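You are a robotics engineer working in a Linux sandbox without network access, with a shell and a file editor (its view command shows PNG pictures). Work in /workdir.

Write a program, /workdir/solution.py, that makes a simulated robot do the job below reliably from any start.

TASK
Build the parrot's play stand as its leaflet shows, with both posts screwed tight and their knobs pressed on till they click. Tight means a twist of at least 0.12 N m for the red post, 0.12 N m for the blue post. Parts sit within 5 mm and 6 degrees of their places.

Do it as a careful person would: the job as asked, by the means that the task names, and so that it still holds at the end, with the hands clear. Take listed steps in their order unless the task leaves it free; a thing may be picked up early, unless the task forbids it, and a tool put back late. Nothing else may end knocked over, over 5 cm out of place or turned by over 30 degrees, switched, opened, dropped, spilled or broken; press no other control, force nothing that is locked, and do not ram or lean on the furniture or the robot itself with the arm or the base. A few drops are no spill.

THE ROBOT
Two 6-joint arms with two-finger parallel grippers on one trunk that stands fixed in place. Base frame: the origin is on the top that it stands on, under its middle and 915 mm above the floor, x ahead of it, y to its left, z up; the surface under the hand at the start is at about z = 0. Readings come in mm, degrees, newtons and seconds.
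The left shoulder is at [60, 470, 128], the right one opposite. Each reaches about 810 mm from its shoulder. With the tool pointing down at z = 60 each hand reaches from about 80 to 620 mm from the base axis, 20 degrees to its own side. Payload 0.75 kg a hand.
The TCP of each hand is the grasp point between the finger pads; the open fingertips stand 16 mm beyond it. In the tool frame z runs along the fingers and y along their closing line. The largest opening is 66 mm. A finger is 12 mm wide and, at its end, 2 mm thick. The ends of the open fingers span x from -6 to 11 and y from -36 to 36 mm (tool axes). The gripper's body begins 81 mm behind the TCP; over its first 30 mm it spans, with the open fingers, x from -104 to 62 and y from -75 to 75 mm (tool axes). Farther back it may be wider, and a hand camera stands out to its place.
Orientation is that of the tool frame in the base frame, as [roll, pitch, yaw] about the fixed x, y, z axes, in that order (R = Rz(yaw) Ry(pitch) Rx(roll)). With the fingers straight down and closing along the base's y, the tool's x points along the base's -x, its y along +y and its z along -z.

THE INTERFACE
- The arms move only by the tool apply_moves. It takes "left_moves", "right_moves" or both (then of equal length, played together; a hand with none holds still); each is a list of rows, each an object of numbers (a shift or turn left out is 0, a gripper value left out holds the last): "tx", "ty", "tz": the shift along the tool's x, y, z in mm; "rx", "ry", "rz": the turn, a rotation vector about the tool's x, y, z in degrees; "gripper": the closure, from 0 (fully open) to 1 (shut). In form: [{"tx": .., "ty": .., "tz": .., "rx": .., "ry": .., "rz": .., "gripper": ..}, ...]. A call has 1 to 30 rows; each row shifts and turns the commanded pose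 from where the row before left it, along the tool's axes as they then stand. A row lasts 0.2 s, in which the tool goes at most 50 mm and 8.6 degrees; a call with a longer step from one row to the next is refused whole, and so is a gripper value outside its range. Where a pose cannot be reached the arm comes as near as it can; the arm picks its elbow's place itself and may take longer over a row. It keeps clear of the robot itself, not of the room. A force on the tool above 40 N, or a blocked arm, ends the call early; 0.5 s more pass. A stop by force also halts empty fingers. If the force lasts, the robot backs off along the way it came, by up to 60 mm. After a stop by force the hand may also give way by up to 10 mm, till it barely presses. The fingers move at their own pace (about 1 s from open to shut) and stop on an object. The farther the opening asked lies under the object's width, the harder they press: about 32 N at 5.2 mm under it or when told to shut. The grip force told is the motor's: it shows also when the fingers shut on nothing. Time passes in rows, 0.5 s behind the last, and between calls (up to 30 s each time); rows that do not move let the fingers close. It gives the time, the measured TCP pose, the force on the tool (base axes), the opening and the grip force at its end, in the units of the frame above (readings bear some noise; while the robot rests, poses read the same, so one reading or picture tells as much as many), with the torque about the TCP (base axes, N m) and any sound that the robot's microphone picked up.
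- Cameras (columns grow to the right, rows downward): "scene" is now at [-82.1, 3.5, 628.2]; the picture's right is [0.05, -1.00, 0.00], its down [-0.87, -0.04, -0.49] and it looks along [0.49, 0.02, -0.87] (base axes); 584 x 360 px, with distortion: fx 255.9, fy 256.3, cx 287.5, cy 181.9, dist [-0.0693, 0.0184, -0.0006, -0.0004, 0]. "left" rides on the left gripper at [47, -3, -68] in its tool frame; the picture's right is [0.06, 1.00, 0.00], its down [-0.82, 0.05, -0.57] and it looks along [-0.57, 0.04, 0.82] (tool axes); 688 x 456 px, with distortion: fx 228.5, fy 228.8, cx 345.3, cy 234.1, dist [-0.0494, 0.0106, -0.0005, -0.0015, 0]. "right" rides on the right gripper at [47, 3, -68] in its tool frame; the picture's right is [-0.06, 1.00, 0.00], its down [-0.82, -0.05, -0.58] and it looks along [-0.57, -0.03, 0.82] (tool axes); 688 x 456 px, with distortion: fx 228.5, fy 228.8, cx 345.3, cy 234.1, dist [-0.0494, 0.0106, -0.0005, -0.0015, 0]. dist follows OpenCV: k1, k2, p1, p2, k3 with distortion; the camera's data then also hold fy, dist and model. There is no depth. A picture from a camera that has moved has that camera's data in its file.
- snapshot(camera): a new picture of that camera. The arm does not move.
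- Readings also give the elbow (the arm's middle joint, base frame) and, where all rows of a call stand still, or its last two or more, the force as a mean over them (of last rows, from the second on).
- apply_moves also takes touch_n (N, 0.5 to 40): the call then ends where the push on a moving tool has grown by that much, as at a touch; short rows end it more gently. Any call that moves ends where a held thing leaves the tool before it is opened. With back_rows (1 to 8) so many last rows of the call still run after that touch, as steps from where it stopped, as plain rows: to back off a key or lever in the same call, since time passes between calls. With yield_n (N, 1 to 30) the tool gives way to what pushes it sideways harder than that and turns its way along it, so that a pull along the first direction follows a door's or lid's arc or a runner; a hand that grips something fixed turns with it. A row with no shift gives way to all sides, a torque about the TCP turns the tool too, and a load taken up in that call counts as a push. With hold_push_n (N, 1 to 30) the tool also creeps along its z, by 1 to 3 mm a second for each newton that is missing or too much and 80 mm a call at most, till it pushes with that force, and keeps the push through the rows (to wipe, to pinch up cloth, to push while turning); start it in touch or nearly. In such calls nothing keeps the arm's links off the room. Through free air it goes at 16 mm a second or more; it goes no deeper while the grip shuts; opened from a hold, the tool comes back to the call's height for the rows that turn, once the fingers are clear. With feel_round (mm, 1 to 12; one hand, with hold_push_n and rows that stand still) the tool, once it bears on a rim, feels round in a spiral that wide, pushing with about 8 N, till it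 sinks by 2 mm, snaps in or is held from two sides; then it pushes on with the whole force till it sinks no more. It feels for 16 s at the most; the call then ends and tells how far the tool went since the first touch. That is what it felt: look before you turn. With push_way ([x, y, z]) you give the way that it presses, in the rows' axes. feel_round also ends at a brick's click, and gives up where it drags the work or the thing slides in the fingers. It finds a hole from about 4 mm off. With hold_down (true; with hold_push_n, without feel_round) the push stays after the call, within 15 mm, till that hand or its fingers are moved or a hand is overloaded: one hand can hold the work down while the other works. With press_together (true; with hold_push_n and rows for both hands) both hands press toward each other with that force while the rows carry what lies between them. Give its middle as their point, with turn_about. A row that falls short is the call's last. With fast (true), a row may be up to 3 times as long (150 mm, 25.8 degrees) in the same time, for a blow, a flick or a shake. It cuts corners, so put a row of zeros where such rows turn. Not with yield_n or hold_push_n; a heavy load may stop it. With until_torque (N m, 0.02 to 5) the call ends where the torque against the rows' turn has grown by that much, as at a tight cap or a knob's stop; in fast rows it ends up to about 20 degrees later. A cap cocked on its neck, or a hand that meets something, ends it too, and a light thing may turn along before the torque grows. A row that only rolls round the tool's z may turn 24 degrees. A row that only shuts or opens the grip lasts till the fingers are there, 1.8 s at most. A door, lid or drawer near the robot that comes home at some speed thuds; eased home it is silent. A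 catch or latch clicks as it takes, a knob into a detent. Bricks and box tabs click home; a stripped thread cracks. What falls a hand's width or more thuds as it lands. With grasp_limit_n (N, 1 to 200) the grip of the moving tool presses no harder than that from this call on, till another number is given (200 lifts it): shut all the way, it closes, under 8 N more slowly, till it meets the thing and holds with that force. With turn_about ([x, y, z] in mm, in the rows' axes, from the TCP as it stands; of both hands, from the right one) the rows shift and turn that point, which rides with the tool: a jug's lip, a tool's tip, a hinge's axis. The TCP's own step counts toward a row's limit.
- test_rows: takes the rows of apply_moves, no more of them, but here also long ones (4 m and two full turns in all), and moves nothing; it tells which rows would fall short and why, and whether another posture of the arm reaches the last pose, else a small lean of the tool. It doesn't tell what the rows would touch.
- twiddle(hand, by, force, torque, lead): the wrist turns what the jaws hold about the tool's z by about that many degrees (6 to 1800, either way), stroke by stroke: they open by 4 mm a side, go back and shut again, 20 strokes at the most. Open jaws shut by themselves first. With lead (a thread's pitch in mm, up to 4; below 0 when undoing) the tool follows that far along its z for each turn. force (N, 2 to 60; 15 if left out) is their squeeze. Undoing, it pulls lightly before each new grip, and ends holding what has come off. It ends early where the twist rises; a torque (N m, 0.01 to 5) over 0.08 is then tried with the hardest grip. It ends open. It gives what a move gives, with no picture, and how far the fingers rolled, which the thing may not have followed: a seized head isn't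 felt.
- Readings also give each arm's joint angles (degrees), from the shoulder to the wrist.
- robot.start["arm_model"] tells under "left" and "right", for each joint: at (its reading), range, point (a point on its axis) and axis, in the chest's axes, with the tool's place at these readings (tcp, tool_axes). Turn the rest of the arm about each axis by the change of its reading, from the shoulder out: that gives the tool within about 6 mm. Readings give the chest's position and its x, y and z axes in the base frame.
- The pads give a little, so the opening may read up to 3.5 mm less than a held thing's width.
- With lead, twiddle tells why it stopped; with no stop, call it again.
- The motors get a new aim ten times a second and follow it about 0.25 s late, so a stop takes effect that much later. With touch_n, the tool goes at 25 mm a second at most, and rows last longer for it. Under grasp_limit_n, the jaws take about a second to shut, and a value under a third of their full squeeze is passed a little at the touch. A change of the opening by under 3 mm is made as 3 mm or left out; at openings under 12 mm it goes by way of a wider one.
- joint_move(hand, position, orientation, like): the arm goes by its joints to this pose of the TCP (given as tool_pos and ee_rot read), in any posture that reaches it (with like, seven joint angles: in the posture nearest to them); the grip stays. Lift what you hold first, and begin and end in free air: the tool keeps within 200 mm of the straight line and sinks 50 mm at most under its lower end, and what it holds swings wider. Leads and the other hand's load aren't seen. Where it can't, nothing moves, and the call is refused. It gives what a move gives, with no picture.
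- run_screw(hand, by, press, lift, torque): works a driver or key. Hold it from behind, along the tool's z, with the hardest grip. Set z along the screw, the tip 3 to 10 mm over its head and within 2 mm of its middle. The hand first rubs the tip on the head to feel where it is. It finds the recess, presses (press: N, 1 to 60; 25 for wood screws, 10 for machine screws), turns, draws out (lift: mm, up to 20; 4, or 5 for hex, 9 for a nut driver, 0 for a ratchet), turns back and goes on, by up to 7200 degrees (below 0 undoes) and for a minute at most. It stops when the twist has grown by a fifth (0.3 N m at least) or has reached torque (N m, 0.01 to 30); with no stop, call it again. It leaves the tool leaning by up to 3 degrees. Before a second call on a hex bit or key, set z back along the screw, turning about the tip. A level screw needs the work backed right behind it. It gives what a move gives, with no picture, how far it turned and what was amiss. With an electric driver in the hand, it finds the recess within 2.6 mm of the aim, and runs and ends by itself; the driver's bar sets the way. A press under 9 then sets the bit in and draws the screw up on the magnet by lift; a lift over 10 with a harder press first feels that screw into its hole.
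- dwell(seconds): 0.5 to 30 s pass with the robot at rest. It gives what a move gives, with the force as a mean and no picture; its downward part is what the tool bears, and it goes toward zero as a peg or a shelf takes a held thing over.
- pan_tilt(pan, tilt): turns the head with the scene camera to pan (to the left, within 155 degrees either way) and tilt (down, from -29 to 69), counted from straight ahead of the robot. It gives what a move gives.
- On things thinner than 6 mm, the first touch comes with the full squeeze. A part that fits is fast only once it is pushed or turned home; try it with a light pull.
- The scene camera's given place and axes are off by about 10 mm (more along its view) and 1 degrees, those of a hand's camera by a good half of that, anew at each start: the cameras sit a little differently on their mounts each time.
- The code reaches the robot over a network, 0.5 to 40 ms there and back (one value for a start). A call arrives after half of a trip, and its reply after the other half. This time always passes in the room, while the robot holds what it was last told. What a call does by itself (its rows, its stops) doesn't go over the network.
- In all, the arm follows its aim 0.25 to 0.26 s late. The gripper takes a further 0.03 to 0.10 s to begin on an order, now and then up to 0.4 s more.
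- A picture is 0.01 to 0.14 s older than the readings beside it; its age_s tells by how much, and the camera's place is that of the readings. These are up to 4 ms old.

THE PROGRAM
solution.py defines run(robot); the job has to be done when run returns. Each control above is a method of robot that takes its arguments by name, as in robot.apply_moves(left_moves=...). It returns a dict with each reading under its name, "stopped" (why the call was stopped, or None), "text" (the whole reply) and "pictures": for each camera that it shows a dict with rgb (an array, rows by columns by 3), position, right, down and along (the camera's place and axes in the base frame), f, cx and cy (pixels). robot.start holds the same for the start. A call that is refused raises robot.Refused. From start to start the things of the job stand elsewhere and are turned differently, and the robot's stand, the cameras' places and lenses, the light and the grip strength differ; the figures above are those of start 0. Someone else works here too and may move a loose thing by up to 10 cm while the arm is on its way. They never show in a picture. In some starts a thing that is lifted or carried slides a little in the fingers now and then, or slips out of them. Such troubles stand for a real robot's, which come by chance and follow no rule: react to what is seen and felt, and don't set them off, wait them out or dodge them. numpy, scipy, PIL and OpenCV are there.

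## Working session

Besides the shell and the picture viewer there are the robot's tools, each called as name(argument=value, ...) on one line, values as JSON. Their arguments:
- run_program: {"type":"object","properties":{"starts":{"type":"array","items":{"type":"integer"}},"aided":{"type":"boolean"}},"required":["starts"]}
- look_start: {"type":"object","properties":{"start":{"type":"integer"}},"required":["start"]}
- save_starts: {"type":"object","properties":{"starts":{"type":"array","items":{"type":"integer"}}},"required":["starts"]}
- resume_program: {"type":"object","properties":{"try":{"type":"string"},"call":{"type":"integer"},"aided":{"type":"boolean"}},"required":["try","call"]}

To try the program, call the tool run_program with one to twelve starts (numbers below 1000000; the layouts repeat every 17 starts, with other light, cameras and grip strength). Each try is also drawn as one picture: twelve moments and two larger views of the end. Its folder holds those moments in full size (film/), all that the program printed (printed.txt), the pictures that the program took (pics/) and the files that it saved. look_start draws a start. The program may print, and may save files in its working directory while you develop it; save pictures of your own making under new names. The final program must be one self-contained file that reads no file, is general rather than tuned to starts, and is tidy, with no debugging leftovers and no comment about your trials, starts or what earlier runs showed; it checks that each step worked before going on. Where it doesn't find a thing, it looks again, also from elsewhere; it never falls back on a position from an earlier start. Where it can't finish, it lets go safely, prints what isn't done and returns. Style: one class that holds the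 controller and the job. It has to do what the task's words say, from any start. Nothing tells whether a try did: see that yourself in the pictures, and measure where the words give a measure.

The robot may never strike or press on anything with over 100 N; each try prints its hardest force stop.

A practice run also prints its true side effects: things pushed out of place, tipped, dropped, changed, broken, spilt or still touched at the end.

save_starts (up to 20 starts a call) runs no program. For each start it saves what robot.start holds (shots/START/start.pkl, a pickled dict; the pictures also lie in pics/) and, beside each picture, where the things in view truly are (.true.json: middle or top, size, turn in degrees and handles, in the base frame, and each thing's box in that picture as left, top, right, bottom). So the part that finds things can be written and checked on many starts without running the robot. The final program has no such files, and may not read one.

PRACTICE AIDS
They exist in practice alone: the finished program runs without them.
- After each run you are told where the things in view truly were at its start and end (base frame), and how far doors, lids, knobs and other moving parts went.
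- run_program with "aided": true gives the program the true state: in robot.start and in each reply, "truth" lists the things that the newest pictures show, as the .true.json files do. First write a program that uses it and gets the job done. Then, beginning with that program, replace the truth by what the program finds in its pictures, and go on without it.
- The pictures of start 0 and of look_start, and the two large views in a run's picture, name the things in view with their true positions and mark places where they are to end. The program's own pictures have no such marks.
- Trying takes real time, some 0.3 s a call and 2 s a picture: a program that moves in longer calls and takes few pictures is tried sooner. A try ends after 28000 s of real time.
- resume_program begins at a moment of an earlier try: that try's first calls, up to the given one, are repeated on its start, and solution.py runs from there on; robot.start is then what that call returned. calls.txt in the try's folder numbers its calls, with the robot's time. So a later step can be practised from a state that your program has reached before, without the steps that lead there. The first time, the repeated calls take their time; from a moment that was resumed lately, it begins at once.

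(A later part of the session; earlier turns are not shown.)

```bash
cd /workdir; cat src/j_job.py
```

```text
    # ------------------------------------------------------------ screwing

    def roll(self, arm, by, pace=23.0, **options):
        """Turns the last joint alone, and tells why it stopped early if it did."""
        count = min(int(abs(by) / pace) + 1, 30)
        arm.aim = arm.aim @ about(2, by)
        amiss = self.note(self.robot.apply_moves(**{arm.hand + '_moves': [{'rz': by / count}] * count}, **options))
        if amiss:
            self.guess_aim(arm)
        return amiss

    def twist(self, arm, post, by, pace, torque):
        """Grips the post from above and turns it; tells whether the twist rose by torque."""
        def grasp():
            tool = self.where(arm.tool)
            return pose(apply(self.where(post), SCREW_HOLD[:3, 3]), align(tool[:3, 2], -Z) @ tool[:3, :3])

        self.steer(arm, arm.tool, grasp, 1.2)
        self.grip(arm, 0, grasp_limit_n=200)
        if not -6 < arm.opening - post.style.width < 3:
            raise Trouble(f'the fingers have missed the {post.name}')
        before = arm.q[5]
        stopped = self.roll(arm, by, pace, until_torque=torque)
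        self.report('twist', torque, arm.q[5] - before, self.reading[arm.hand + '_torque'][2], bool(stopped), gap(post.seat, post.place)[2])
        self.grip(arm, 40)
        self.loosen(post, (0.1, 0.1, 1.5, 0.3, 0.3, 0))
        self.loosen(self.base, (1.5, 1.5, 0, 0, 0, 0.7))
        if stopped and 'torque' not in stopped and 'left the tool' not in stopped:
            raise Trouble(stopped)
        return bool(stopped) and 'torque' in stopped

    def screw(self, post):
        """Screws a post that stands in its hole down till it is tight."""
        def height():
            return gap(post.seat, post.place)[2]

        rise = gap(self.seat_of(post), self.where(post))[2]
        self.put(post, shifted(post.seat, rise * Z), (0.3, 0.3, 1.5, 0.5, 0.5, 0), self.base)
        held = ANY_YAW @ SCREW_HOLD
        ways = np.vstack([np.stack([held @ pose(away), held], 1) for away in (-88 * Z, 40 * X - 25 * Z, -40 * X - 25 * Z)])
        costs = {hand: self.rate(arm, self.where(post) @ ways, 40)[0] for hand, arm in self.arms.items()}
        arm = self.arms[min(HANDS, key=lambda hand: costs[hand].min())]
        near, on = ways[costs[arm.hand].argmin()]
        if costs[arm.hand].min() == np.inf:
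            raise Trouble(f'no hand can turn the {post.name}')
        self.report('screw', arm.hand, costs[arm.hand].min(), near[:3, 3])
        self.park(self.other(arm))
        arm.closure = 1 - 40 / OPEN
        self.reach(arm, self.where(post) @ near)
        self.steer(arm, arm.tool, lambda: self.where(post) @ near, 4.0, 2)
        self.glide(arm, self.where(post) @ on, 8.0)
        for stroke in range(8):
            self.expect_free(self.roll(arm, -150 - arm.q[5]))
            if self.twist(arm, post, 300, 23 if height() > 3 else 10, 0.1):
                self.expect_free(self.roll(arm, np.clip(arm.q[5], -150, 90) - arm.q[5] - 1))
                post.fast = (self.twist(arm, post, 28, 4, 0.17) or self.twist(arm, post, 22, 4, 0.13)) and height() < 2
                if post.fast:
                    break
        self.look(arm.hand)
        self.report('height', gap(post.seat, post.place))
        self.expect_free(self.roll(arm, self.joints_to(arm, self.where(post) @ on)[5] - self.posture(arm)[5]))
        self.glide(arm, self.where(post) @ near)
        if not post.fast:
            raise Trouble(f'the {post.name} does not get tight')

    # ------------------------------------------------------------ pressing

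    def bear(self, arm, force):
        """Makes the tool push down with about that force, by commanding each joint as far as it will trail."""
        tool, points, axes = links(arm.hand, arm.q)
        load = burdens(arm.hand, arm.q)
        extra = (cross(apply(tool, 16 * Z) - points, -force / 1000 * Z) * axes).sum(1)
        lead = np.clip(extra / 0.5, -1, 1)
        aim = links(arm.hand, arm.q + (arm.trail * np.c_[load - extra, lead, lead * np.abs(load - extra)]).sum(1))[0]
        return self.command(arm, [*between(arm.aim, aim, 3), aim, aim])

    def press(self, knob):
        """Presses a knob that stands on its pin down with the fingertips, till it clicks."""
        def over(height):
            return shifted(pose(self.where(knob)[:3, 3]) @ tool, height * Z)

        tools = np.array([hold_at(27 * Z, lean, depth=16) @ pose(-min(lean / 2.5, 4) * X) for lean in (0, 10, 20, 30)])
        tools = (ANY_YAW @ tools[:, None]).reshape(-1, 4, 4)
        ways = np.stack([shifted(tools, self.where(knob)[:3, 3] + height * Z) for height in (25, 4)], 1)
        costs = {hand: self.rate(arm, ways, 8)[0] + angle_between(tools[:, :3, 2], -Z) / 12 for hand, arm in self.arms.items()}
        arm = self.arms[min(HANDS, key=lambda hand: costs[hand].min())]
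        tool = tools[costs[arm.hand].argmin()]
        if costs[arm.hand].min() == np.inf:
            raise Trouble(f'no hand can press the {knob.name}')
        self.report('press', arm.hand, costs[arm.hand].min(), angle_between(tool[:3, 2], -Z))
        self.park(self.other(arm))
        self.grip(arm, 8)
        self.reach(arm, over(25))
        self.steer(arm, arm.tool, lambda: over(25), 4.0, 1)
        self.glide(arm, over(6), 5.0)
        self.steer(arm, arm.tool, lambda: over(5), 1.2)
        self.glide(arm, over(-3), 3.0, free=False)
        for force in (10, 17, 24, 30, 36):
            if self.clicked or self.bear(arm, force):
                break
            self.report('bear', force, self.reading[arm.hand + '_contact_force'], gap(over(0), self.where(arm.tool)))
        knob.fast = self.clicked
        self.glide(arm, over(25), 5.0, free=False)
        self.loosen(knob, (0.5, 0.5, 2, 0, 0, 0))
        self.loosen(self.base, (1.5, 1.5, 0, 0, 0, 0.7))
        self.look(arm.hand)
        self.report('knob at', gap(knob.seat, knob.place))
        if not knob.fast:
            raise Trouble(f'the {knob.name} does not click')

    # ------------------------------------------------------------ the job

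    def draw_back(self, arm):
        """Gets a hand clear of whatever it is close to, with what it holds."""
        clearance = self.clearances(arm, self.posture(arm)).min()
        if arm.held:
            now = self.offsets(arm, arm.held, self.seat_of(arm.held))
            over_seat = length(gap(self.seat_of(arm.held), self.where(arm.held))[:2]) < 15
            self.lift(arm, max(25 * (clearance < 12), over_seat * (arm.held.style.rise - now.height)))
        elif clearance < 12:
            self.grip(arm, arm.opening + 17 * (arm.closure > 0.95))
            for distance in (70, 35):
                if self.reaches(arm, self.where(arm.tool) @ pose(-distance * Z)):
                    return self.back_off(arm, distance)

    def confirm(self, thing):
        """Makes sure where a thing is: by a look at where it was, or else by a search."""
        if not (thing.found and self.is_there(thing)):
            self.search(thing, apply(self.where(thing), thing.form.middle)[:2])

    def recover(self, thing, regrip):
        """Gets the hands clear after trouble with a part, and makes sure where things are."""
        self.watching = False
        for arm in self.arms.values():
            self.draw_back(arm)
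        self.confirm(self.base)
        if not self.holder(thing):
            self.confirm(thing)
        elif regrip:
            self.put_aside(self.holder(thing))

    def check_on_parts(self):
        """Looks over the table from the head for things that are no longer where they were."""
        picture = self.look('scene')
        self.report('scene', ' '.join('%s:%d/%d' % (t.name[0] + t.name.split()[-1][0], 100 * t.share, t.shown) for t in self.known()))
        for thing in self.known():
            if thing.parent is None and thing.share < 0.3 and thing.shown > 12 and self.has_moved('scene', picture, thing):
                self.confirm(thing)

    def install(self, thing, attempt):
        """Puts a part in its place and makes it fast; at every second new attempt it is taken afresh."""
        if attempt or not thing.found:
            self.recover(thing, regrip=attempt % 2 == 0)
        if not self.is_seated(thing):
            if not self.holder(thing):
                self.check_on_parts()
                self.fetch(thing)
            self.clicked = False
            self.bring(self.holder(thing))
        if not thing.fast:
            (self.screw if thing.kind == 'post' else self.press)(thing)
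        self.checkpoint('DONE ' + thing.name)

    def do_step(self, things):
        """Installs the parts of one step of the leaflet, starting over after each trouble.

        A part that no hand can take waits for the others, which may be in its way.
        """
        queue = [(thing, 0) for thing in things]
        while queue:
            thing, attempt = queue.pop(0)
            try:
                self.install(thing, attempt)
            except (Trouble, self.robot.Refused) as trouble:
                print(f'Trouble with the {thing.name}: {trouble}')
                self.report('TROUBLE', trouble)
                self.checkpoint('trouble')
                if attempt < 5:
                    queue.insert(len(queue) if isinstance(trouble, Blocked) else 0, (thing, attempt + 1))
                elif not self.is_seated(thing):
                    raise Trouble(f'the {thing.name} could not be put in its place')

    def do_steps(self):
        for _, things in groupby(self.left_to_do(), lambda thing: thing.kind):
            self.do_step(things)

    def inspect(self):
        """Looks the stand over with both hands; a part that neither sees in its place counts as lost."""
        shares = {}
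        for arm in self.arms.values():
            self.park(self.other(arm))
            picture = self.view(arm, self.where(self.base)[:2, 3], 450)
            if picture:
                self.look(arm.hand, picture)
                for thing in self.known():
                    if thing.shown > 15:
                        shares[thing.name] = max(thing.share, shares.get(thing.name, 0))
        self.report('inspect', {name: round(float(share), 2) for name, share in shares.items()})
        for name, share in shares.items():
            self.things[name].found = share > 0.25

    def left_to_do(self):
        return [thing for thing in map(self.things.get, seats()) if not (self.is_seated(thing) and thing.fast)]

    def build(self):
        self.survey()
        self.checkpoint('survey')
        self.do_steps()
        self.inspect()
        self.do_steps()

    def finish(self):
        """Leaves nothing in the hands, takes them out of the way and says what is not done."""
        for arm in self.arms.values():
            try:
                self.draw_back(arm)
                if arm.held:
                    self.put_aside(arm)
                self.park(arm)
            except (Trouble, self.robot.Refused) as trouble:
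                print(trouble)
        names = [thing.name for thing in self.left_to_do()]
        print('Not done: ' + ', '.join(names) if names else 'The play stand is built.')

    def run(self):
        try:
            self.build()
        except (Trouble, self.robot.Refused) as trouble:
            print(f'Giving up: {trouble}')
        self.finish()
```

```bash
cd /workdir; cat src/i_handling.py
```

```text
    # ------------------------------------------------------------ steering by sight

    def other(self, arm):
        return self.arms[HANDS[arm.hand == 'left']]

    def tool_for(self, arm, node, place):
        return place if node is arm.tool else place @ inverse(node.place)

    def look_both(self, arm):
        """Looks with a hand's camera, and with the other one if it is watching; each thing keeps its better match."""
        self.look(arm.hand)
        if self.watching:
            matches = [(thing.share, thing.shown) for thing in self.known()]
            self.look(self.other(arm).hand)
            for thing, match in zip(self.known(), matches):
                thing.share, thing.shown = max(match, (thing.share, thing.shown), key=lambda match: match[0] * min(match[1], 15))

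    def after_contact(self, arm):
        self.loosen(self.base, (0.5, 0.5, 0, 0, 0, 0.2))
        self.allow_slip(arm, 0.7)
        self.look_both(arm)

    def offsets(self, arm, node, goal, landing=False):
        """How a node, the tool or what it holds, lies to a goal.

        errors holds the sideways misses of its two ends, its tilt and its height, and rates how each joint changes
        them.  With landing, the misses and the tilt are those that it would have if the shoulder alone lowered it there.
        """
        place, slopes = self.locate(node)
        joints, misses = slopes[:, arm.at[:6]], apply(place, node.ends) - apply(goal, node.ends)
        shifts = np.array([joints[:3] + cross(joints[3:].T, end).T for end in apply(place, node.ends)])
        both = np.c_[np.r_[misses[:, :2].ravel(), gap(goal, place)[3:5], misses[:, 2].mean()],
                     np.vstack([*shifts[:, :2], joints[3:5], shifts[:, 2].mean(0)])]
        if landing:
            both[:6] -= np.outer(both[:6, 2], both[6] / both[6, 2])
        return Record(errors=both[:, 0], rates=both[:, 1:], aside=sideways(both[:, 0]), tilt=length(both[4:6, 0]),
                      height=both[6, 0], lowest=misses[:, 2].min(), highest=misses[:, 2].max())

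    def approach(self, arm, node, goal, now, height, leave):
        """Takes a step toward a pose so high over the goal: by the wrist if that will do, else by the whole arm."""
        errors = now.errors - height * np.eye(7)[6]
        if now.aside > 45 or now.tilt > 30:
            raise Trouble(f'the {arm.hand} hand is far from where it should be')
        change = trim(errors, now.rates, WRIST)
        if abs((errors + now.rates @ change)[6]) > leave:
            change = trim(errors, now.rates, WRIST + SHOULDER_JOINT)
        rest = errors + now.rates @ change
        if now.aside < 6 and abs(errors[6]) < 12 and sideways(rest) < 0.4 and length(rest[4:6]) < 1.4:
            self.creep(arm, change)
        else:
            self.glide(arm, self.tool_for(arm, node, shifted(goal, height * Z)), 6.0)

    def steer(self, arm, node, goal, within, tries=3, looked=False, target=None):
        """Brings a node to the pose that goal() gives, with a look before each step; a target has to stay in its place."""
        for attempt in range(tries + 3):
            if attempt or not looked:
                self.look(arm.hand)
            if target and target.share < 0.3 and target.shown > 15:
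                raise Trouble(f'the {target.name} is not where it was')
            now, leave = self.offsets(arm, node, goal()), max(within, 1.8)
            self.report('  miss', now.errors, now.aside)
            spare = 2.0 * max(attempt - tries + 1, 0)
            if now.aside < within + spare and max(abs(now.height), now.tilt) < leave + spare:
                return
            self.approach(arm, node, goal(), now, 0, leave - 0.5)
        raise Trouble(f'the {arm.hand} hand does not get where it should')

    def reach(self, arm, tool):
        q = self.joints_to(arm, tool)
        if leeway(q - arm.errors[:6]) < -2.5:
            raise Trouble(f'the {arm.hand} arm cannot reach')
        self.travel(arm, q)

    def back_off(self, arm, distance):
        self.glide(arm, self.where(arm.tool) @ pose(-distance * Z))

    def lift(self, arm, height):
        """Raises the tool straight up, or by the shoulder alone where the arm is too far stretched for that."""
        tool = shifted(self.where(arm.tool), height * Z)
        if self.reaches(arm, tool):
            self.glide(arm, tool, 10.0, free=False)
        else:
            self.creep(arm, height / self.offsets(arm, arm.tool, tool).rates[6, 1] * SHOULDER_JOINT, free=False)

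    # ------------------------------------------------------------ taking and leaving

    def descents(self, thing, tools, rise):
        """The ways of the tool that lower a part from so high to where the tool has these poses, and back off from it."""
        led = shifted(tools[..., None, :, :], np.linspace(rise, 0, int(rise / 45) + 2)[:, None] * Z)
        return np.concatenate([led, led[..., -1:, :, :] @ pose(-thing.style.back * Z)], -3)

    def rate_descents(self, arm, thing, tools, rise):
        return self.rate(arm, self.descents(thing, tools, rise), thing.style.width + 15)[0]

    def choose(self, thing, start, end, rise):
        """The best way to take a part at start, given that it is to be lowered to end from so high."""
        best, style = Record(cost=np.inf), thing.style
        holds = style.turns @ style.holds[:, None]
        taken = start @ holds
        for arm in self.arms.values():
            costs, _ = self.rate(arm, np.stack([taken @ pose(-style.back * Z), taken, shifted(taken, 30 * Z)], 2), style.opening)
            usable = np.flatnonzero(costs.min(1) < np.inf)
            for kind, onward in zip(usable, self.rate_descents(arm, thing, end @ holds[usable], rise)):
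                cost = style.costs[kind] + costs[kind].min() + onward.min()
                if cost < best.cost:
                    best = Record(cost=cost, arm=arm, hold=style.holds[kind], turn=style.turns[costs[kind].argmin()])
        return best

    def check_hold(self, arm):
        """Looks at the held part, which may have slid down between the fingers by more than a look would follow."""
        thing, held, picture = arm.held, arm.held.place, self.take_picture(arm.hand)
        self.allow_slip(arm, 1)
        self.look(arm.hand, picture)
        before, down = self.memory(), -self.where(arm.tool)[2, :3] * [1, 0, 1]
        best = Record(merit=(2 * thing.share - 0.92) * thing.shown + 4, belief=before, match=(thing.share, thing.shown))
        self.report('  slide', 0, best.merit, thing.share, thing.shown)
        for slide in (7, 14, 22, 30):
            self.put(thing, shifted(held, slide * down), np.full(6, 0.5), arm.tool)
            self.covariance[np.ix_(thing.at[:3], thing.at[:3])] += np.outer(4 * down, 4 * down)
            self.allow_slip(arm, 2)
            self.study(arm.camera, picture, [thing], self.other_arms(arm.hand))
            merit = (2 * thing.share - 1) * thing.shown
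            self.report('  slide', slide, merit, thing.share, thing.shown)
            if merit > best.merit and thing.share > 0.6:
                best = Record(merit=merit, belief=self.memory(), match=(thing.share, thing.shown))
            self.recall(before)
        self.recall(best.belief)
        thing.share, thing.shown = best.match

    def take(self, thing, way):
        """Picks a part up."""
        arm, style = way.arm, thing.style
        self.park(self.other(arm))
        arm.closure = 1 - style.opening / OPEN

        def hold(back=0.0):
            return self.where(thing) @ way.turn @ way.hold @ pose(-back * Z)

        self.reach(arm, hold(style.back))
        self.loosen(thing, (1.5, 1.5, 0, 0, 0, turnable(thing.form, thing.place)))
        picture = self.look(arm.hand)
        self.report('at hand', thing.share, thing.shown)
        if thing.share < 0.65 and self.has_moved(arm.hand, picture, thing) or thing.share < 0.4:
            raise Trouble(f'the {thing.name} is not where it was')
        self.steer(arm, arm.tool, lambda: hold(style.back), 2.5, 2, looked=True, target=thing)
        self.glide(arm, hold(), 8.0)
        self.steer(arm, arm.tool, hold, 1.5, 2, target=thing)
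        self.grip(arm, 0, grasp_limit_n=200)
        self.report('gripped', thing.name, arm.opening, self.reading[arm.hand + '_finger_force'])
        if not -6 < arm.opening - style.width < 3:
            raise Trouble(f'the fingers have missed the {thing.name}')
        start = self.where(thing) @ way.turn
        self.put(thing, inverse(self.where(arm.tool)) @ start, np.full(6, 1.2), arm.tool)
        arm.held, arm.grasped = thing, arm.opening
        self.lift(arm, 30)
        self.check_hold(arm)
        self.report('in hand', gap(inverse(way.hold), thing.place))
        risen = self.offsets(arm, thing, start)
        if risen.highest < 6:
            self.let_go(arm)
            self.put(thing, start, (3, 3, 0.7, 0.5, 0.5, 3 * turnable(thing.form, start)))
            raise Trouble(f'the {thing.name} has slid back to where it was')
        if risen.lowest < 22:
            self.lift(arm, 35 - risen.lowest)

    def carry(self, arm, ends, rise):
        """Takes the held part to so high over the best of these poses, and tells which that is."""
        thing = arm.held
        for attempt in range(3):
            held = thing.place
            tools = ends @ inverse(held)
            costs = self.rate_descents(arm, thing, tools, rise)
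            if costs.min() == np.inf:
                raise Trouble(f'the {thing.name} cannot be put there as it is held')
            self.reach(arm, shifted(tools[costs.argmin()], rise * Z))
            self.check_hold(arm)
            self.report('slid', gap(held, thing.place), thing.share, thing.shown)
            if length(gap(held, thing.place).reshape(2, 3)).max() < 7:
                break
        return costs.argmin()

    def let_go(self, arm, parent=None):
        """Opens the fingers round the held part, and backs off from it."""
        thing, arm.held = arm.held, None
        place = self.where(thing) if parent is None else inverse(self.where(parent)) @ self.where(thing)
        self.put(thing, place, np.full(6, 1.5), parent)
        self.grip(arm, thing.style.width + 15)
        self.back_off(arm, thing.style.back)
        self.look_both(arm)

    def free_spots(self, thing):
        """Lists of poses at which a part could rest: on the base, and then on the bare table between the arms."""
        lies = thing.form.lies[0][None] if thing.kind != 'post' else about(2, np.arange(0, 360, 45.0)) @ thing.form.lies[1]
        others = [other for other in self.known() if other is not thing and other is not self.base]
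        spots = (self.where(self.base) @ pose(lattice([0], (-70, -30), [BASE_TOP]))[:, None] @ lies).reshape(-1, 4, 4)
        yield [spot for spot in spots if self.room(moved_spheres(spot, thing.form.beads), others).min() > 15 and thing.kind != 'post']
        for arm in self.arms.values():
            self.park(arm)
        picture = self.look('scene')
        xs, ys = np.arange(20.0, 520, 4), np.arange(-260.0, 260, 4)
        pixels = pixels_of(picture, lattice(xs, ys, [0])).reshape(len(xs), len(ys), 2)
        light, strength = [cv2.medianBlur(sample(image, pixels), 5) for image in (picture.light, picture.strength)]
        bare = (light > np.percentile(light, 85) - 0.17) & (strength < 0.11) & in_view(picture, pixels)
        room = 4 * cv2.distanceTransform(np.pad(bare, 1).astype(np.uint8), cv2.DIST_L2, 5)[1:-1, 1:-1]
        spots = (pose(lattice(xs[::4], ys[::4], [0]))[:, None] @ lies).reshape(-1, 4, 4)
        beads = moved_spheres(spots, thing.form.beads)
        spots = spots[(sample(room, (beads[..., 1::-1] - [ys[0], xs[0]]) / 4) > beads[..., 3] + 8).all(1)]
        yield spots[np.argsort(np.max([length(spots[:, :3, 3] - shoulder) for shoulder in SHOULDERS.values()], 0))][:40]

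    def hand_over(self, thing, worth):
        """Sets a part down at a spot from where it can be taken to its seat, if both ways cost less than it is worth."""
        best = (worth, None, None)
        for spots in self.free_spots(thing):
            for spot in spots:
                onward = self.choose(thing, spot, self.seat_of(thing), thing.style.rise)
                way = self.choose(thing, self.where(thing), spot, 25) if onward.cost < best[0] else onward
                if way.cost + onward.cost < best[0]:
                    best = (way.cost + onward.cost, way, spot)
            if best[1]:
                break
        _, way, spot = best
        if way:
            self.report('hand over', best[0], spot[:3, 3], way.arm.hand)
            self.take(thing, way)
            self.set_down(way.arm, spot[None])

    def set_down(self, arm, spots):
        """Leaves the held part at the best of these spots, from as low as the hand can get with it."""
        thing = arm.held
        ends = (np.asarray(spots)[:, None] @ thing.style.turns).reshape(-1, 4, 4)
        fall = next((fall for fall in (0, 4, 7, 14, 23, 33) if
                     self.rate_descents(arm, thing, self.tool_for(arm, thing, shifted(ends, fall * Z)), 25).min() < 6 + fall / 4), 33)
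        spot = ends[self.carry(arm, shifted(ends, fall * Z), 25)]
        self.steer(arm, thing, lambda: shifted(spot, (15 + fall) * Z), 4.0, 1)
        spot = pose(np.r_[self.where(thing)[:2, 3], spot[2, 3]], spot[:3, :3])
        self.glide(arm, self.tool_for(arm, thing, shifted(spot, (fall - 2) * Z)), 4.0, free=False)
        self.let_go(arm)
        self.put(thing, spot, (3, 3, 0.7, 0.3, 0.3, 3 * turnable(thing.form, spot)))
        self.look(arm.hand)

    def put_aside(self, arm):
        """Leaves the held part at any free spot."""
        for spots in self.free_spots(arm.held):
            try:
                if len(spots):
                    return self.set_down(arm, spots)
            except Trouble:
                if not arm.held:
                    raise
        raise Trouble(f'there is no room to put the {arm.held.name} down')

    # ------------------------------------------------------------ fitting

    def seat_of(self, thing):
        return self.where(self.base) @ thing.seat

    def is_seated(self, thing):
        """Whether a part is believed to rest at its seat, fast or not."""
        if not thing.found or self.holder(thing):
            return False
        place = inverse(self.seat_of(thing)) @ self.where(thing)
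        ends = apply(place, thing.ends)
        misses = min(ends - thing.ends, ends[::-1] - thing.ends, key=lambda misses: length(misses).max())
        upright = thing.kind == 'rung' or angle_between(place[:3, 2], Z) < 6
        return upright and length(misses[:, :2]).max() < 5 and -4 < misses[:, 2].min() and misses[:, 2].max() < thing.style.rest + 4

    def hover(self, arm, goal, within):
        """Brings the held part just over goal(), to where it is about to land on it."""
        for attempt in range(8):
            now = self.offsets(arm, arm.held, goal(), landing=True)
            self.report('  aim', now.errors, now.aside)
            if now.aside < within + 0.9 and now.tilt < 1.6 and 0.7 < now.lowest and now.height < 11 or attempt == 7:
                return now
            self.approach(arm, arm.held, goal(), now, 4.5 + now.height - now.lowest, 2.5)
            self.look_both(arm)

    def work_in(self, arm, goal, depth, rubs=RUBS):
        """Rubs the held part about on what it bears on till it has sunk so far under goal(); tells whether it did.

        Each rub aims so far short along the part's x, and swings it so far along its x, along its y and about its z.
        A part that has begun to sink is pushed on instead.
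        """
        rubs, pushes = list(rubs), 2
        while True:
            self.after_contact(arm)
            now = self.offsets(arm, arm.held, goal(0))
            self.report('rim', now.errors, now.highest)
            sinking = pushes > 0 and now.height < -1.7 and now.highest < -0.6
            if now.highest < -depth or not (rubs or sinking) or now.aside > 7 or now.tilt > 5:
                return now.highest < -depth
            rub, pushes = RUBS[0] if sinking else rubs.pop(0), pushes - sinking
            aim = goal(rub[0])
            now = self.offsets(arm, arm.held, aim)
            across = unit(np.cross(Z, np.diff(apply(aim, arm.held.ends), axis=0)[0]))[:2]
            swings = np.array([np.tile(aim[:2, 0], 2), np.tile(aim[:2, 1], 2), np.r_[across, -across]]) * np.c_[list(rub[1:])]
            steps = [trim(np.r_[errors, 0, 0, 0], now.rates, WRIST, level=True) for errors in (now.errors[:4], *swings)]
            down = (1.8 if sinking else 0.9) + max(now.lowest, 0)
            self.wiggle(arm, steps[0] - down / now.rates[6, 1] * SHOULDER_JOINT, np.array(steps[1:]))

    def pass_rim(self, arm, seat, rim, within):
        """Lowers the held part past a rim; seat(height) gives its pose that high over its seat."""
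        def goal(short):
            return shifted(seat(rim), aside) @ pose(-short * np.sign(cant) * X) @ about(1, cant)

        thing, style = arm.held, arm.held.style
        cants = style.cant * np.array(BOTH)
        cant = cants[self.rate(arm, (seat(rim) @ about(1, cants) @ inverse(thing.place))[:, None], arm.opening)[0].argmin()]
        drift = np.zeros(3)
        for attempt in range(7):
            aside = 0.35 * np.sqrt(attempt) * turn(137 * attempt * Z) @ X - drift
            now = self.hover(arm, lambda: goal(style.rubs[0][0]), within)
            change = trim(np.r_[now.errors[:6], 0], now.rates, WRIST)
            self.creep(arm, change - (now.highest + now.rates[6] @ change + 3.5) / now.rates[6, 1] * SHOULDER_JOINT, free=False)
            if self.work_in(arm, goal, 2.2, style.rubs):
                return
            now = self.offsets(arm, thing, seat(rim))
            drift[:2] = np.clip(0.5 * drift[:2] + 0.25 * (now.errors[:2] + now.errors[2:4]), -1.2, 1.2)
            self.lift(arm, 6 - min(now.lowest, 0))
            self.after_contact(arm)
            if self.rate_descents(arm, thing, self.tool_for(arm, thing, seat(0))[None], rim)[0] == np.inf:
                raise Trouble(f'the {thing.name} has turned too far in the fingers')
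        raise Trouble(f'the {thing.name} does not go in')

    def fetch(self, thing):
        """Takes a part so that it can be brought to its seat, by way of the other hand if need be."""
        for attempt in range(2):
            way = self.choose(thing, self.where(thing), self.seat_of(thing), thing.style.rise)
            if way.cost < (np.inf if attempt else 8):
                self.report('way', thing.name, way.cost, way.arm.hand, way.hold[:3, 3])
                return self.take(thing, way)
            if not attempt:
                self.hand_over(thing, way.cost - 2)
        raise Blocked(f'no hand can take the {thing.name} to its place')

    def bring(self, arm):
        """Takes the held part to its seat and leaves it there."""
        thing, style = arm.held, arm.held.style
        spin = style.turns[self.carry(arm, self.seat_of(thing) @ style.turns, style.rise)]

        def seat(height):
            return shifted(self.seat_of(thing) @ spin, height * Z)

        self.checkpoint('hover')
        way = self.descents(thing, self.tool_for(arm, thing, seat(0)), style.rise)
        self.watching = style.within[-1] < 1 and self.watch(self.other(arm), apply(seat(style.rims[-1] + 3), style.ends), way)
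        self.look_both(arm)
        if self.base.share < 0.3 and self.base.shown > 40:
            self.base.found = False
            raise Trouble('the base is not where it was')
        for rim, within in zip(style.rims, style.within):
            self.pass_rim(arm, seat, rim, within)
        for height in np.linspace(rim - 5, style.rest - 2.5, int(rim / 45) + 2)[1:]:
            self.glide(arm, self.tool_for(arm, thing, seat(height)), 5.0, free=False)
            if height > style.rest:
                self.after_contact(arm)
        if not self.work_in(arm, lambda short: seat(style.rest + 3), 0):
            raise Trouble(f'the {thing.name} does not go all the way down')
        self.let_go(arm, self.base)
        self.watching = False
        self.report('left at', gap(seat(0), self.where(thing)), thing.share, thing.shown)
        if not self.is_seated(thing) or thing.share < 0.35 and thing.shown > 15:
            raise Trouble(f'the {thing.name} has not stayed in its place')
```

```bash
cd /workdir; cat src/c_parts.py src/e_arm.py
```

```text
# ---------------------------------------------------------------- the kit

TRAY_FLOOR, TRAY_RIM, BASE_TOP = 5.0, 13.0, 26.0
POST_X, POST_Y, STUD, SHOULDER, POST_LENGTH = 108.0, 72.0, 14.0, 174.0, 205.0
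SLOT_X, SLOT_Y, SLOT_DEPTH = 45.0, -30.0, 16.0
CUP_X, CUP_Y = 102.4, -54.9
STAIRS = [(-52.5 + 35 * k, 50.0 + 28 * k) for k in range(4)]  # middle and top of each step of a ladder side
NOTCH_DEPTH, PEG = 12.0, 4.4
BOTH = (-1, 1)


def base_shape():
    edges = [prism(rectangle(-140, 140, -110, 110, 0), BASE_TOP * Z, 'wood', 5.0)]
    probes = [(lattice((-125, -65, -20, 20, 65, 125), (-98, -5, 25), [BASE_TOP]), 'wood', 1.0),
              (spokes(24) * [190, 160, 0] + BASE_TOP * Z, 'wood', -0.3)]
    for sign, hue in zip(BOTH, ('red', 'blue')):
        disc = np.array([sign * POST_X, POST_Y, BASE_TOP])
        edges += [circle(disc, Z, 28.7, hue, True),
                  outline(rectangle(sign * SLOT_X - 4.35, sign * SLOT_X + 4.35, SLOT_Y - 70.4, SLOT_Y + 70.4, BASE_TOP),
                          Z, 'dark', True)]
        probes += [(disc + 21 * spokes(8), hue, 1.0), (disc + 37 * spokes(8), hue, -0.5)]
    return shape(edges, solids=[box(-140, 140, -110, 110, 0, BASE_TOP),
                                *[drum(29, BASE_TOP, BASE_TOP + 8.5, sign * CUP_X, CUP_Y) for sign in BOTH]],
                 probes=probes, period=360)


def post_shape(hue):
    """The origin is the tip of the threaded stud."""
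    heights = np.linspace(35, 165, 6)
    return shape([circle(SHOULDER * Z, Z, 11, hue), circle(STUD * Z, -Z, 11, hue), circle(POST_LENGTH * Z, Z, 5, 'wood')],
                 [rod((STUD + 8) * Z, SHOULDER * Z, 11, hue), rod(SHOULDER * Z, (POST_LENGTH - 1) * Z, 5, 'wood')],
                 solids=[drum(3, 0, STUD), drum(11, STUD, SHOULDER), drum(5, SHOULDER, POST_LENGTH)],
                 probes=[(lattice((-4, 4), (-4, 4), heights), hue, 1.0), (lattice((-14, 14), (-14, 14), heights), hue, -0.4),
                         (lattice([0], [0], (0, 200)), hue, -0.3), (lattice([0], [0], (182, 190, 198)), 'wood', 0.1)],
                 rest=3.0, falls=[pose((-94, 0, 11)) @ about(1, 90)])


def ring_shape(hue):
    edges = [circle(13.7 * Z, Z, 12, hue, side=-1)]
    for top, way in ((16, Z), (0, -Z)):
        edges += [circle(top * Z - 2.3 * way, way, 24, hue, bevel=(1, 0)), circle(top * Z, way, 21.7, hue, bevel=(0, 1))]
    return shape(edges, [rod(2 * Z, 14 * Z, 24, hue)], solids=[drum(6, 0.5, 15.5, *17.5 * way[:2]) for way in spokes(12)],
                 probes=[(18 * spokes(12) + 14 * Z, hue, 1.0), (35 * spokes(12) + 9 * Z, hue, -0.7)])


def knob_shape(hue):
    return shape(ball=(11.9 * Z, 15.7, hue), solids=[drum(14.5, 6.5, 17.5), drum(10.5, 0, 23.5)],
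                 probes=[(9 * spokes(8) + 12 * Z, hue, 1.0), (25 * spokes(12) + 12 * Z, hue, -2.0)])


def perch_shape():
    ends = [(sign * POST_X - 12, sign * POST_X + 12) for sign in BOTH]
    along = np.linspace(-114, 114, 14)
    return shape([*[prism(rectangle(*end, -12, 12, 0), 18 * Z, 'wood') for end in ends],
                  *[circle(np.array([sign * POST_X, 0, 18]), Z, 5.5, 'dark', True, step=2) for sign in BOTH]],
                 [rod((-96, 0, 9), (96, 0, 9), 9, 'wood')],
                 solids=[box(-96, 96, -9, 9, 0, 18, 0), *[box(*end, -12, 12, 0, 18) for end in ends]],
                 probes=[(lattice(along, (-4, 4), [10]), 'wood', 1.0), (lattice(along, (-19, 19), [10]), 'wood', -1.0),
                         (lattice((-130, 130), [0], [10]), 'wood', -0.3)], period=180)


def side_shape():
    """A ladder side stands across x, with its tall end toward +y."""
    corners, solids, inside, outside = [(-70, 0), (70, 0)], [], [], [(0, -80, 25), (0, 80, 25), (0, 80, 105)]
    for middle, top in STAIRS[::-1]:
        floor = top - NOTCH_DEPTH
        corners += [(middle + 17.5, top), (middle + 5.1, top), (middle + 5.1, floor), (middle - 5.1, floor),
                    (middle - 5.1, top), (middle - 17.5, top)]
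        solids += [box(-4, 4, middle - 17.5, middle + 17.5, 0, floor), box(-4, 4, middle - 17.5, middle - 5.1, floor - 5, top),
                   box(-4, 4, middle + 5.1, middle + 17.5, floor - 5, top)]
        inside += [(0, middle + shift, height) for shift in (-11, 11) for height in (15, top - 5)]
        outside += [(0, middle - 5, top + 15), (-12, middle, 0), (12, middle, 0)]
    edges = prism([(-4, y, z) for y, z in corners], 8 * X, 'orange')
    return shape([edges[(edges[:, 2] > 12) | (np.abs(edges[:, 1]) > 45)]], solids=solids, period=360,
                 probes=[(np.array(inside, float), 'orange', 1.0), (np.array(outside, float), 'orange', -0.8)])


def rung_shape():
    """The origin is the middle of the rung, which lies along x."""
    along = np.linspace(-35, 35, 6)
    return shape([circle(sign * end * X, sign * X, radius, 'wood', step=2) for sign in BOTH for end, radius in ((39, 7.5), (55, PEG))],
                 [rod(-39 * X, 39 * X, 7.5, 'wood'), *[rod(sign * 39 * X, sign * 55 * X, PEG, 'wood') for sign in BOTH]],
                 solids=[box(-39, 39, -7.5, 7.5, -7.5, 7.5, 0), box(-55, 55, -PEG, PEG, -PEG, PEG, 0)],
                 probes=[(lattice(along, (-3, 3), [0]), 'wood', 0.75), (lattice((-49, 49), [0], [0]), 'wood', 0.25),
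                         (lattice(along, (-15, 15), [0]), 'wood', -1.0), (lattice((-64, 64), [0], [0]), 'wood', -0.5)],
                 period=180, rest=7.3)


def cup_shape():
    return shape([circle(35 * Z, Z, 27.5, 'steel', True)], solids=[drum(22, 0, 18), drum(26, 18, 34)],
                 probes=[(27.5 * way[None] + 35 * Z, 'rim %d' % (k % 12), 1 / 24) for k, way in enumerate(spokes(24))])


def finger_shape(opening):
    """The edges of the fingers that their own camera sees, in the tool's frame."""
    lines = (((7, 0, 16), (-2.4, 0, 15.9), (0, -1, 0.3)), ((-2.4, 0, 15.9), (-28.86, 7.25, -55), (-0.3, -1, 0)),
             ((7.84, 2.43, 14), (15.29, 19.91, -25), (1, 1, 0)))
    return shape([line((a + opening / 2 * Y) * [1, sign, 1], (b + opening / 2 * Y) * [1, sign, 1], (0.3, 0, -1),
                       np.multiply(out, [1, sign, 1]), 'finger', True, 2.0) for a, b, out in lines for sign in BOTH])


def kit():
    """The shape of each thing by its name, in the order in which they are best searched for."""
    return {'base': base_shape(), 'red post': post_shape('red'), 'blue post': post_shape('blue'),
            'red knob': knob_shape('red'), 'blue knob': knob_shape('blue'),
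            'yellow ring': ring_shape('yellow'), 'green ring': ring_shape('green'), 'perch': perch_shape(),
            **{f'side {k}': side_shape() for k in (1, 2)}, **{f'rung {k}': rung_shape() for k in (1, 2, 3, 4)},
            **{f'cup {k}': cup_shape() for k in (1, 2)}}


# ---------------------------------------------------------------- the arms

HANDS = ('left', 'right')
SHOULDERS = {'left': np.array([60.0, 470.0, 128.0]), 'right': np.array([60.0, -470.0, 128.0])}
MIRROR = {'left': np.array([-1, 1, 1, -1, 1, -1]), 'right': np.ones(6)}
UPPER_ARM, ELBOW_BEND, FOREARM, HAND = 305.94, 11.31, 300.0, 200.0
JOINT_LOW, JOINT_HIGH = np.array([-120, -95, 25, -165, -98, -168]), np.array([120, 64, 168, 165, 122, 168])
DOWN = about(1, 180.0)
OPEN = 66.0
LEVERS = np.array([8.0, 8.0, 6.5, 3.5, 4.0, 1.8])  # about how far each joint moves the gripper, per degree
# How far each joint trails its command: per N m that it bears, by friction, and by friction per N m.
TRAIL = np.array([[0, -0.155, -0.13, -0.3, -0.3, 0], [0.27, 0.15, 0.28, 0.12, 0.1, 0.24], [0, 0.07, 0.03, 0, 0, 0]]).T
TRAIL_SPREAD = np.array([[0, 0.03, 0.03, 0.15, 0.15, 0], [0.08, 0.1, 0.1, 0.04, 0.05, 0.08], [0, 0.01, 0.01, 0, 0, 0]]).T


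def joints_of(reading, hand):
    return np.delete(np.array(reading[hand + '_joint angles'], float), 2) * MIRROR[hand]


def links(hand, q):
    """The tool's pose, and a point and the axis of each joint.  Joint angles are counted alike for both arms."""
    base = pose(SHOULDERS[hand]) @ about(2, q[..., 0])
    elbow = base @ about(1, q[..., 1] + ELBOW_BEND) @ pose(UPPER_ARM * Z) @ about(1, q[..., 2] - ELBOW_BEND)
    wrist = elbow @ pose(FOREARM * Z) @ about(2, q[..., 3])
    tool = wrist @ about(1, q[..., 4]) @ about(2, q[..., 5]) @ pose(HAND * Z)
    return (tool, np.stack([t[..., :3, 3] for t in (base, base, elbow, wrist, wrist, wrist)], -2),
            np.stack([t[..., :3, k] for t, k in zip((base, base, elbow, wrist, wrist, tool), (2, 1, 1, 2, 1, 2))], -2))


def joints_for(hand, tool, near=np.zeros(6)):
    """The joint angles for a pose of the tool, with the forearm's roll nearest to that of near; NaN out of reach."""
    wrist = tool[..., :3, 3] - HAND * tool[..., :3, 2] - SHOULDERS[hand]
    out, up, span = length(wrist[..., :2]), wrist[..., 2], length(wrist)
    span = np.where((span > 60) & (span < UPPER_ARM + FOREARM), span, np.nan)
    upper = np.arctan2(out, up) - np.arccos((span ** 2 + UPPER_ARM ** 2 - FOREARM ** 2) / (2 * span * UPPER_ARM))
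    fore = np.degrees(np.arctan2(out - UPPER_ARM * np.sin(upper), up - UPPER_ARM * np.cos(upper)))
    q1, q2 = np.degrees(np.arctan2(wrist[..., 1], wrist[..., 0])), np.degrees(upper) - ELBOW_BEND
    rest = about(1, -fore) @ about(2, -q1) @ tool
    q4, q5, q6 = np.degrees([np.arctan2(rest[..., 1, 2], rest[..., 0, 2]), np.arccos(np.clip(rest[..., 2, 2], -1, 1)),
                             np.arctan2(rest[..., 2, 1], -rest[..., 2, 0])])
    flip = np.abs(wrap(q4 - near[..., 3])) > 90
    return np.stack([q1, q2, fore - q2, wrap(q4 + 180 * flip), np.where(flip, -q5, q5), wrap(q6 + 180 * flip)], -1)


def leeway(q):
    """How far the nearest joint is from the end of its useful range; the wrist also keeps off the shoulder's axis."""
    out = UPPER_ARM * np.sin(np.radians(q[..., 1] + ELBOW_BEND)) + FOREARM * np.sin(np.radians(q[..., 1] + q[..., 2]))
    return np.nan_to_num(np.minimum(np.minimum(q - JOINT_LOW, JOINT_HIGH - q).min(-1), (out - 70) / 3), nan=-99)


def joint_way(a, b, count):
    """Postures from a to b, along which the forearm does not roll while the wrist is nearly straight."""
    q = np.linspace(a, b, count)
    shares = np.cumsum(np.r_[0, np.clip(np.abs(q[1:, 4] + q[:-1, 4]) / 30 - 0.5, 1e-6, 1)])
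    q[:, 3] = a[3] + (b[3] - a[3]) * shares / shares[-1]
    return q


def burdens(hand, q):
    """The torque of the arm's own weight on each joint, in N m."""
    tool, points, axes = links(hand, q)
    centres = np.array([points[1:3].mean(0), points[2:4].mean(0), apply(tool, (-10, 0, -120))])
    weights = np.array([[8, 7.5, 9]] * 2 + [[0, 7.5, 9]] + [[0, 0, 9]] * 3) / 1000
    return (cross(((centres - points[:, None]) * weights[..., None]).sum(1), -Z) * axes).sum(1)


# Spheres (x, y, z, radius) in the tool's frame: a shut finger, from its tip up, and the gripper's body.
FINGER = np.array([(2.7 + x * (11 - 0.34 * z - radius) + 0.03 * (z - 16), 1.2 - 0.1 * z + radius, z, radius)
                   for z, radius in ((14.3, 1.7), (8, 3), (0, 4.5), (-11, 6.5), (-25, 9), (-45, 12)) for x in BOTH]
                  + [(7 * x, 18, -68, 13) for x in BOTH])
GRIPPER = np.vstack([*[beads(solid, 17) for solid in (box(-19, 19, -80, 80, -106, -73), box(-42, 25, -20, 20, -138, -88),
                                                       box(-40, 40, -40, 40, -175, -130))],
                     [(53, 0, -84, 11), (48, 0, -76, 9), (36, 0, -88, 7)],
                     [(x, y, z, 15) for x, z in ((-94, -111), (-76, -120), (-56, -124)) for y in (-18, 0, 18)]])
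FOOT = np.array([(0, 0, 0, 27), (0, 0, -128, 67)])  # added to the sphere at the shoulder, these give its housing and its foot
TIPS, FINGERS, LIMBS = 12, 2 * len(FINGER), 16  # how many of an arm's spheres, counted from the front or the back


def arm_spheres(hand, q, opening):
    """Spheres that fill the arm."""
    tool, points, _ = links(hand, q)
    fingers = ((FINGER + [0, opening / 2, 0, 0])[:, None] * [[1, 1, 1, 1], [1, -1, 1, 1]]).reshape(-1, 4)
    shares = np.linspace(0, 1, LIMBS // 2)[:, None]
    limbs = np.concatenate([points[..., k, None, :] * (1 - shares) + points[..., k + 1, None, :] * shares for k in (1, 2)], -2)
    return np.concatenate([moved_spheres(tool, np.vstack([fingers, GRIPPER])),
                           np.concatenate([limbs, np.full(limbs.shape[:-1] + (1,), 48.0)], -1)], -2)


# ---------------------------------------------------------------- where each part belongs, and ways to hold it

def seats():
    """Where each part belongs, in the frame of the base and in the order of the leaflet."""
    foot, shoulder = BASE_TOP - SLOT_DEPTH, BASE_TOP - STUD + SHOULDER
    return {'red post': flat(-POST_X, POST_Y, BASE_TOP - STUD), 'blue post': flat(POST_X, POST_Y, BASE_TOP - STUD),
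            'yellow ring': flat(-POST_X, POST_Y, BASE_TOP), 'green ring': flat(POST_X, POST_Y, BASE_TOP),
            'perch': flat(0, POST_Y, shoulder),
            'red knob': flat(-POST_X, POST_Y, shoulder + 18), 'blue knob': flat(POST_X, POST_Y, shoulder + 18),
            'side 1': flat(-SLOT_X, SLOT_Y, foot), 'side 2': flat(SLOT_X, SLOT_Y, foot),
            **{f'rung {k + 1}': flat(0, SLOT_Y + middle, foot + top - NOTCH_DEPTH + PEG) for k, (middle, top) in enumerate(STAIRS)},
            'cup 1': flat(-CUP_X, CUP_Y, BASE_TOP), 'cup 2': flat(CUP_X, CUP_Y, BASE_TOP)}


def hold_at(point, lean=0.0, yaw=0.0, depth=0.0, roll=0.0):
    """A tool pose whose pads close on the point, depth beyond the TCP; it leans with its camera's side down."""
    return pose(point) @ about(0, roll) @ about(2, yaw) @ about(1, -lean) @ DOWN @ pose((-2.5, 0, -depth))


RUBS = [(0, 1.2, 1.2, 1.2)] * 3


def style(width, opening, turns, holds, rims, within, ends=(0, 0, 0), rest=0.0, back=35.0, cant=0.0, rubs=RUBS):
    """How a part is handled.

    holds are pairs of a tool pose and a cost, and turns are those that leave the part as it was.  On its way down to
    its seat the part has to pass rims at the given heights, with its ends (this point and the opposite one) aimed
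    within so much; it comes to rest at a height of rest.  A cant about its y makes one edge of its foot dip in first.
    """
    return Record(width=width, opening=opening, turns=turns, rims=rims, within=within, rest=rest, back=back, cant=cant, rubs=rubs,
                  rise=rims[0] + 15, ends=np.outer(BOTH, ends), holds=np.array([hold for hold, _ in holds]), costs=np.array([cost for _, cost in holds]))


ANY_YAW, EITHER_WAY = about(2, np.arange(0, 360, 15.0)), about(2, np.array([0.0, 180.0]))
STYLES = {
    'post': style(22, 50, ANY_YAW, [(hold_at(height * Z, lean, depth=depth), abs(height - 52) / 12 + abs(lean - 56) / 40 + depth / 4)
                                    for height in (52, 64, 76, 100) for lean in (56, 68, 80) for depth in (2, 9)],
                  [STUD], [0.35], rest=6.5),
    'ring': style(48, OPEN, ANY_YAW, [(hold_at(9.5 * Z, 52, depth=10), 0)], [POST_LENGTH - STUD, SHOULDER - STUD], [3, 0.6]),
    'perch': style(18, 26, EITHER_WAY, [(hold_at((x, 0, 9), lean, 0, 9, roll), abs(x) / 30 + abs(lean) / 50 + abs(roll) / 25)
                                        for x in (0, -25, 25) for lean in (0, -20, 20, 35, 48) for roll in (0, -12, 12, -22, 22)],
                   [POST_LENGTH - SHOULDER], [0.6], POST_X * X),
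    'knob': style(31, 52, ANY_YAW, [(hold_at(12.5 * Z, lean, depth=9), abs(lean - 20) / 30) for lean in (0, 20, 35, 50, 60)], [13], [0.5], rest=2),
    'side': style(8, 32, np.eye(4)[None], [(hold_at((0, y, z), lean, yaw), abs(y - 10) / 30 + abs(z - 72) / 40 + abs(lean) / 120)
                                           for y, z in ((17, 72), (17, 85), (0, 65), (0, 72), (-15, 55)) for yaw in (-90, 90)
                                           for lean in (0, -15, 15, -30, 30, 45)], [SLOT_DEPTH], [0.7], 70 * Y, back=60, cant=10,
                  rubs=[(2.6, 0, 1.8, 0), (-0.3, 1.1, 0, 0.8), (-0.3, 1.2, 1.2, 1.2)]),
    'rung': style(15, 36, (EITHER_WAY[:, None] @ about(0, np.arange(-50, 51, 10.0))).reshape(-1, 4, 4),
                  [(hold_at((0, 0, 0), lean, depth=10), abs(lean) / 30) for lean in (0, -15, 15, 30)], [NOTCH_DEPTH + 2], [1.0], SLOT_X * X),
    'cup': style(55, OPEN, ANY_YAW, [(hold_at(33 * Z, lean, depth=2), abs(lean) / 30) for lean in (0, 15, 30, 45, 60)], [8.5], [1.0])}
SCREW_HOLD = pose((SHOULDER - 32) * Z) @ DOWN


def sideways(errors):
    """The worse of the sideways misses of two ends."""
    return length(errors[:4].reshape(2, 2)).max()


def trim(errors, rates, joints, level=False):
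    """The small turn of some joints that best undoes the sideways misses of two ends, a tilt and a height."""
    weights = 1 / np.array([0.3, 0.3, 0.3, 0.3, 0.7, 0.7, 0.4 if level else 1.5])
    rates = rates * joints * weights[:, None]
    return -np.linalg.solve(rates.T @ rates + 0.4 * np.eye(6), rates.T @ (errors * weights))
```

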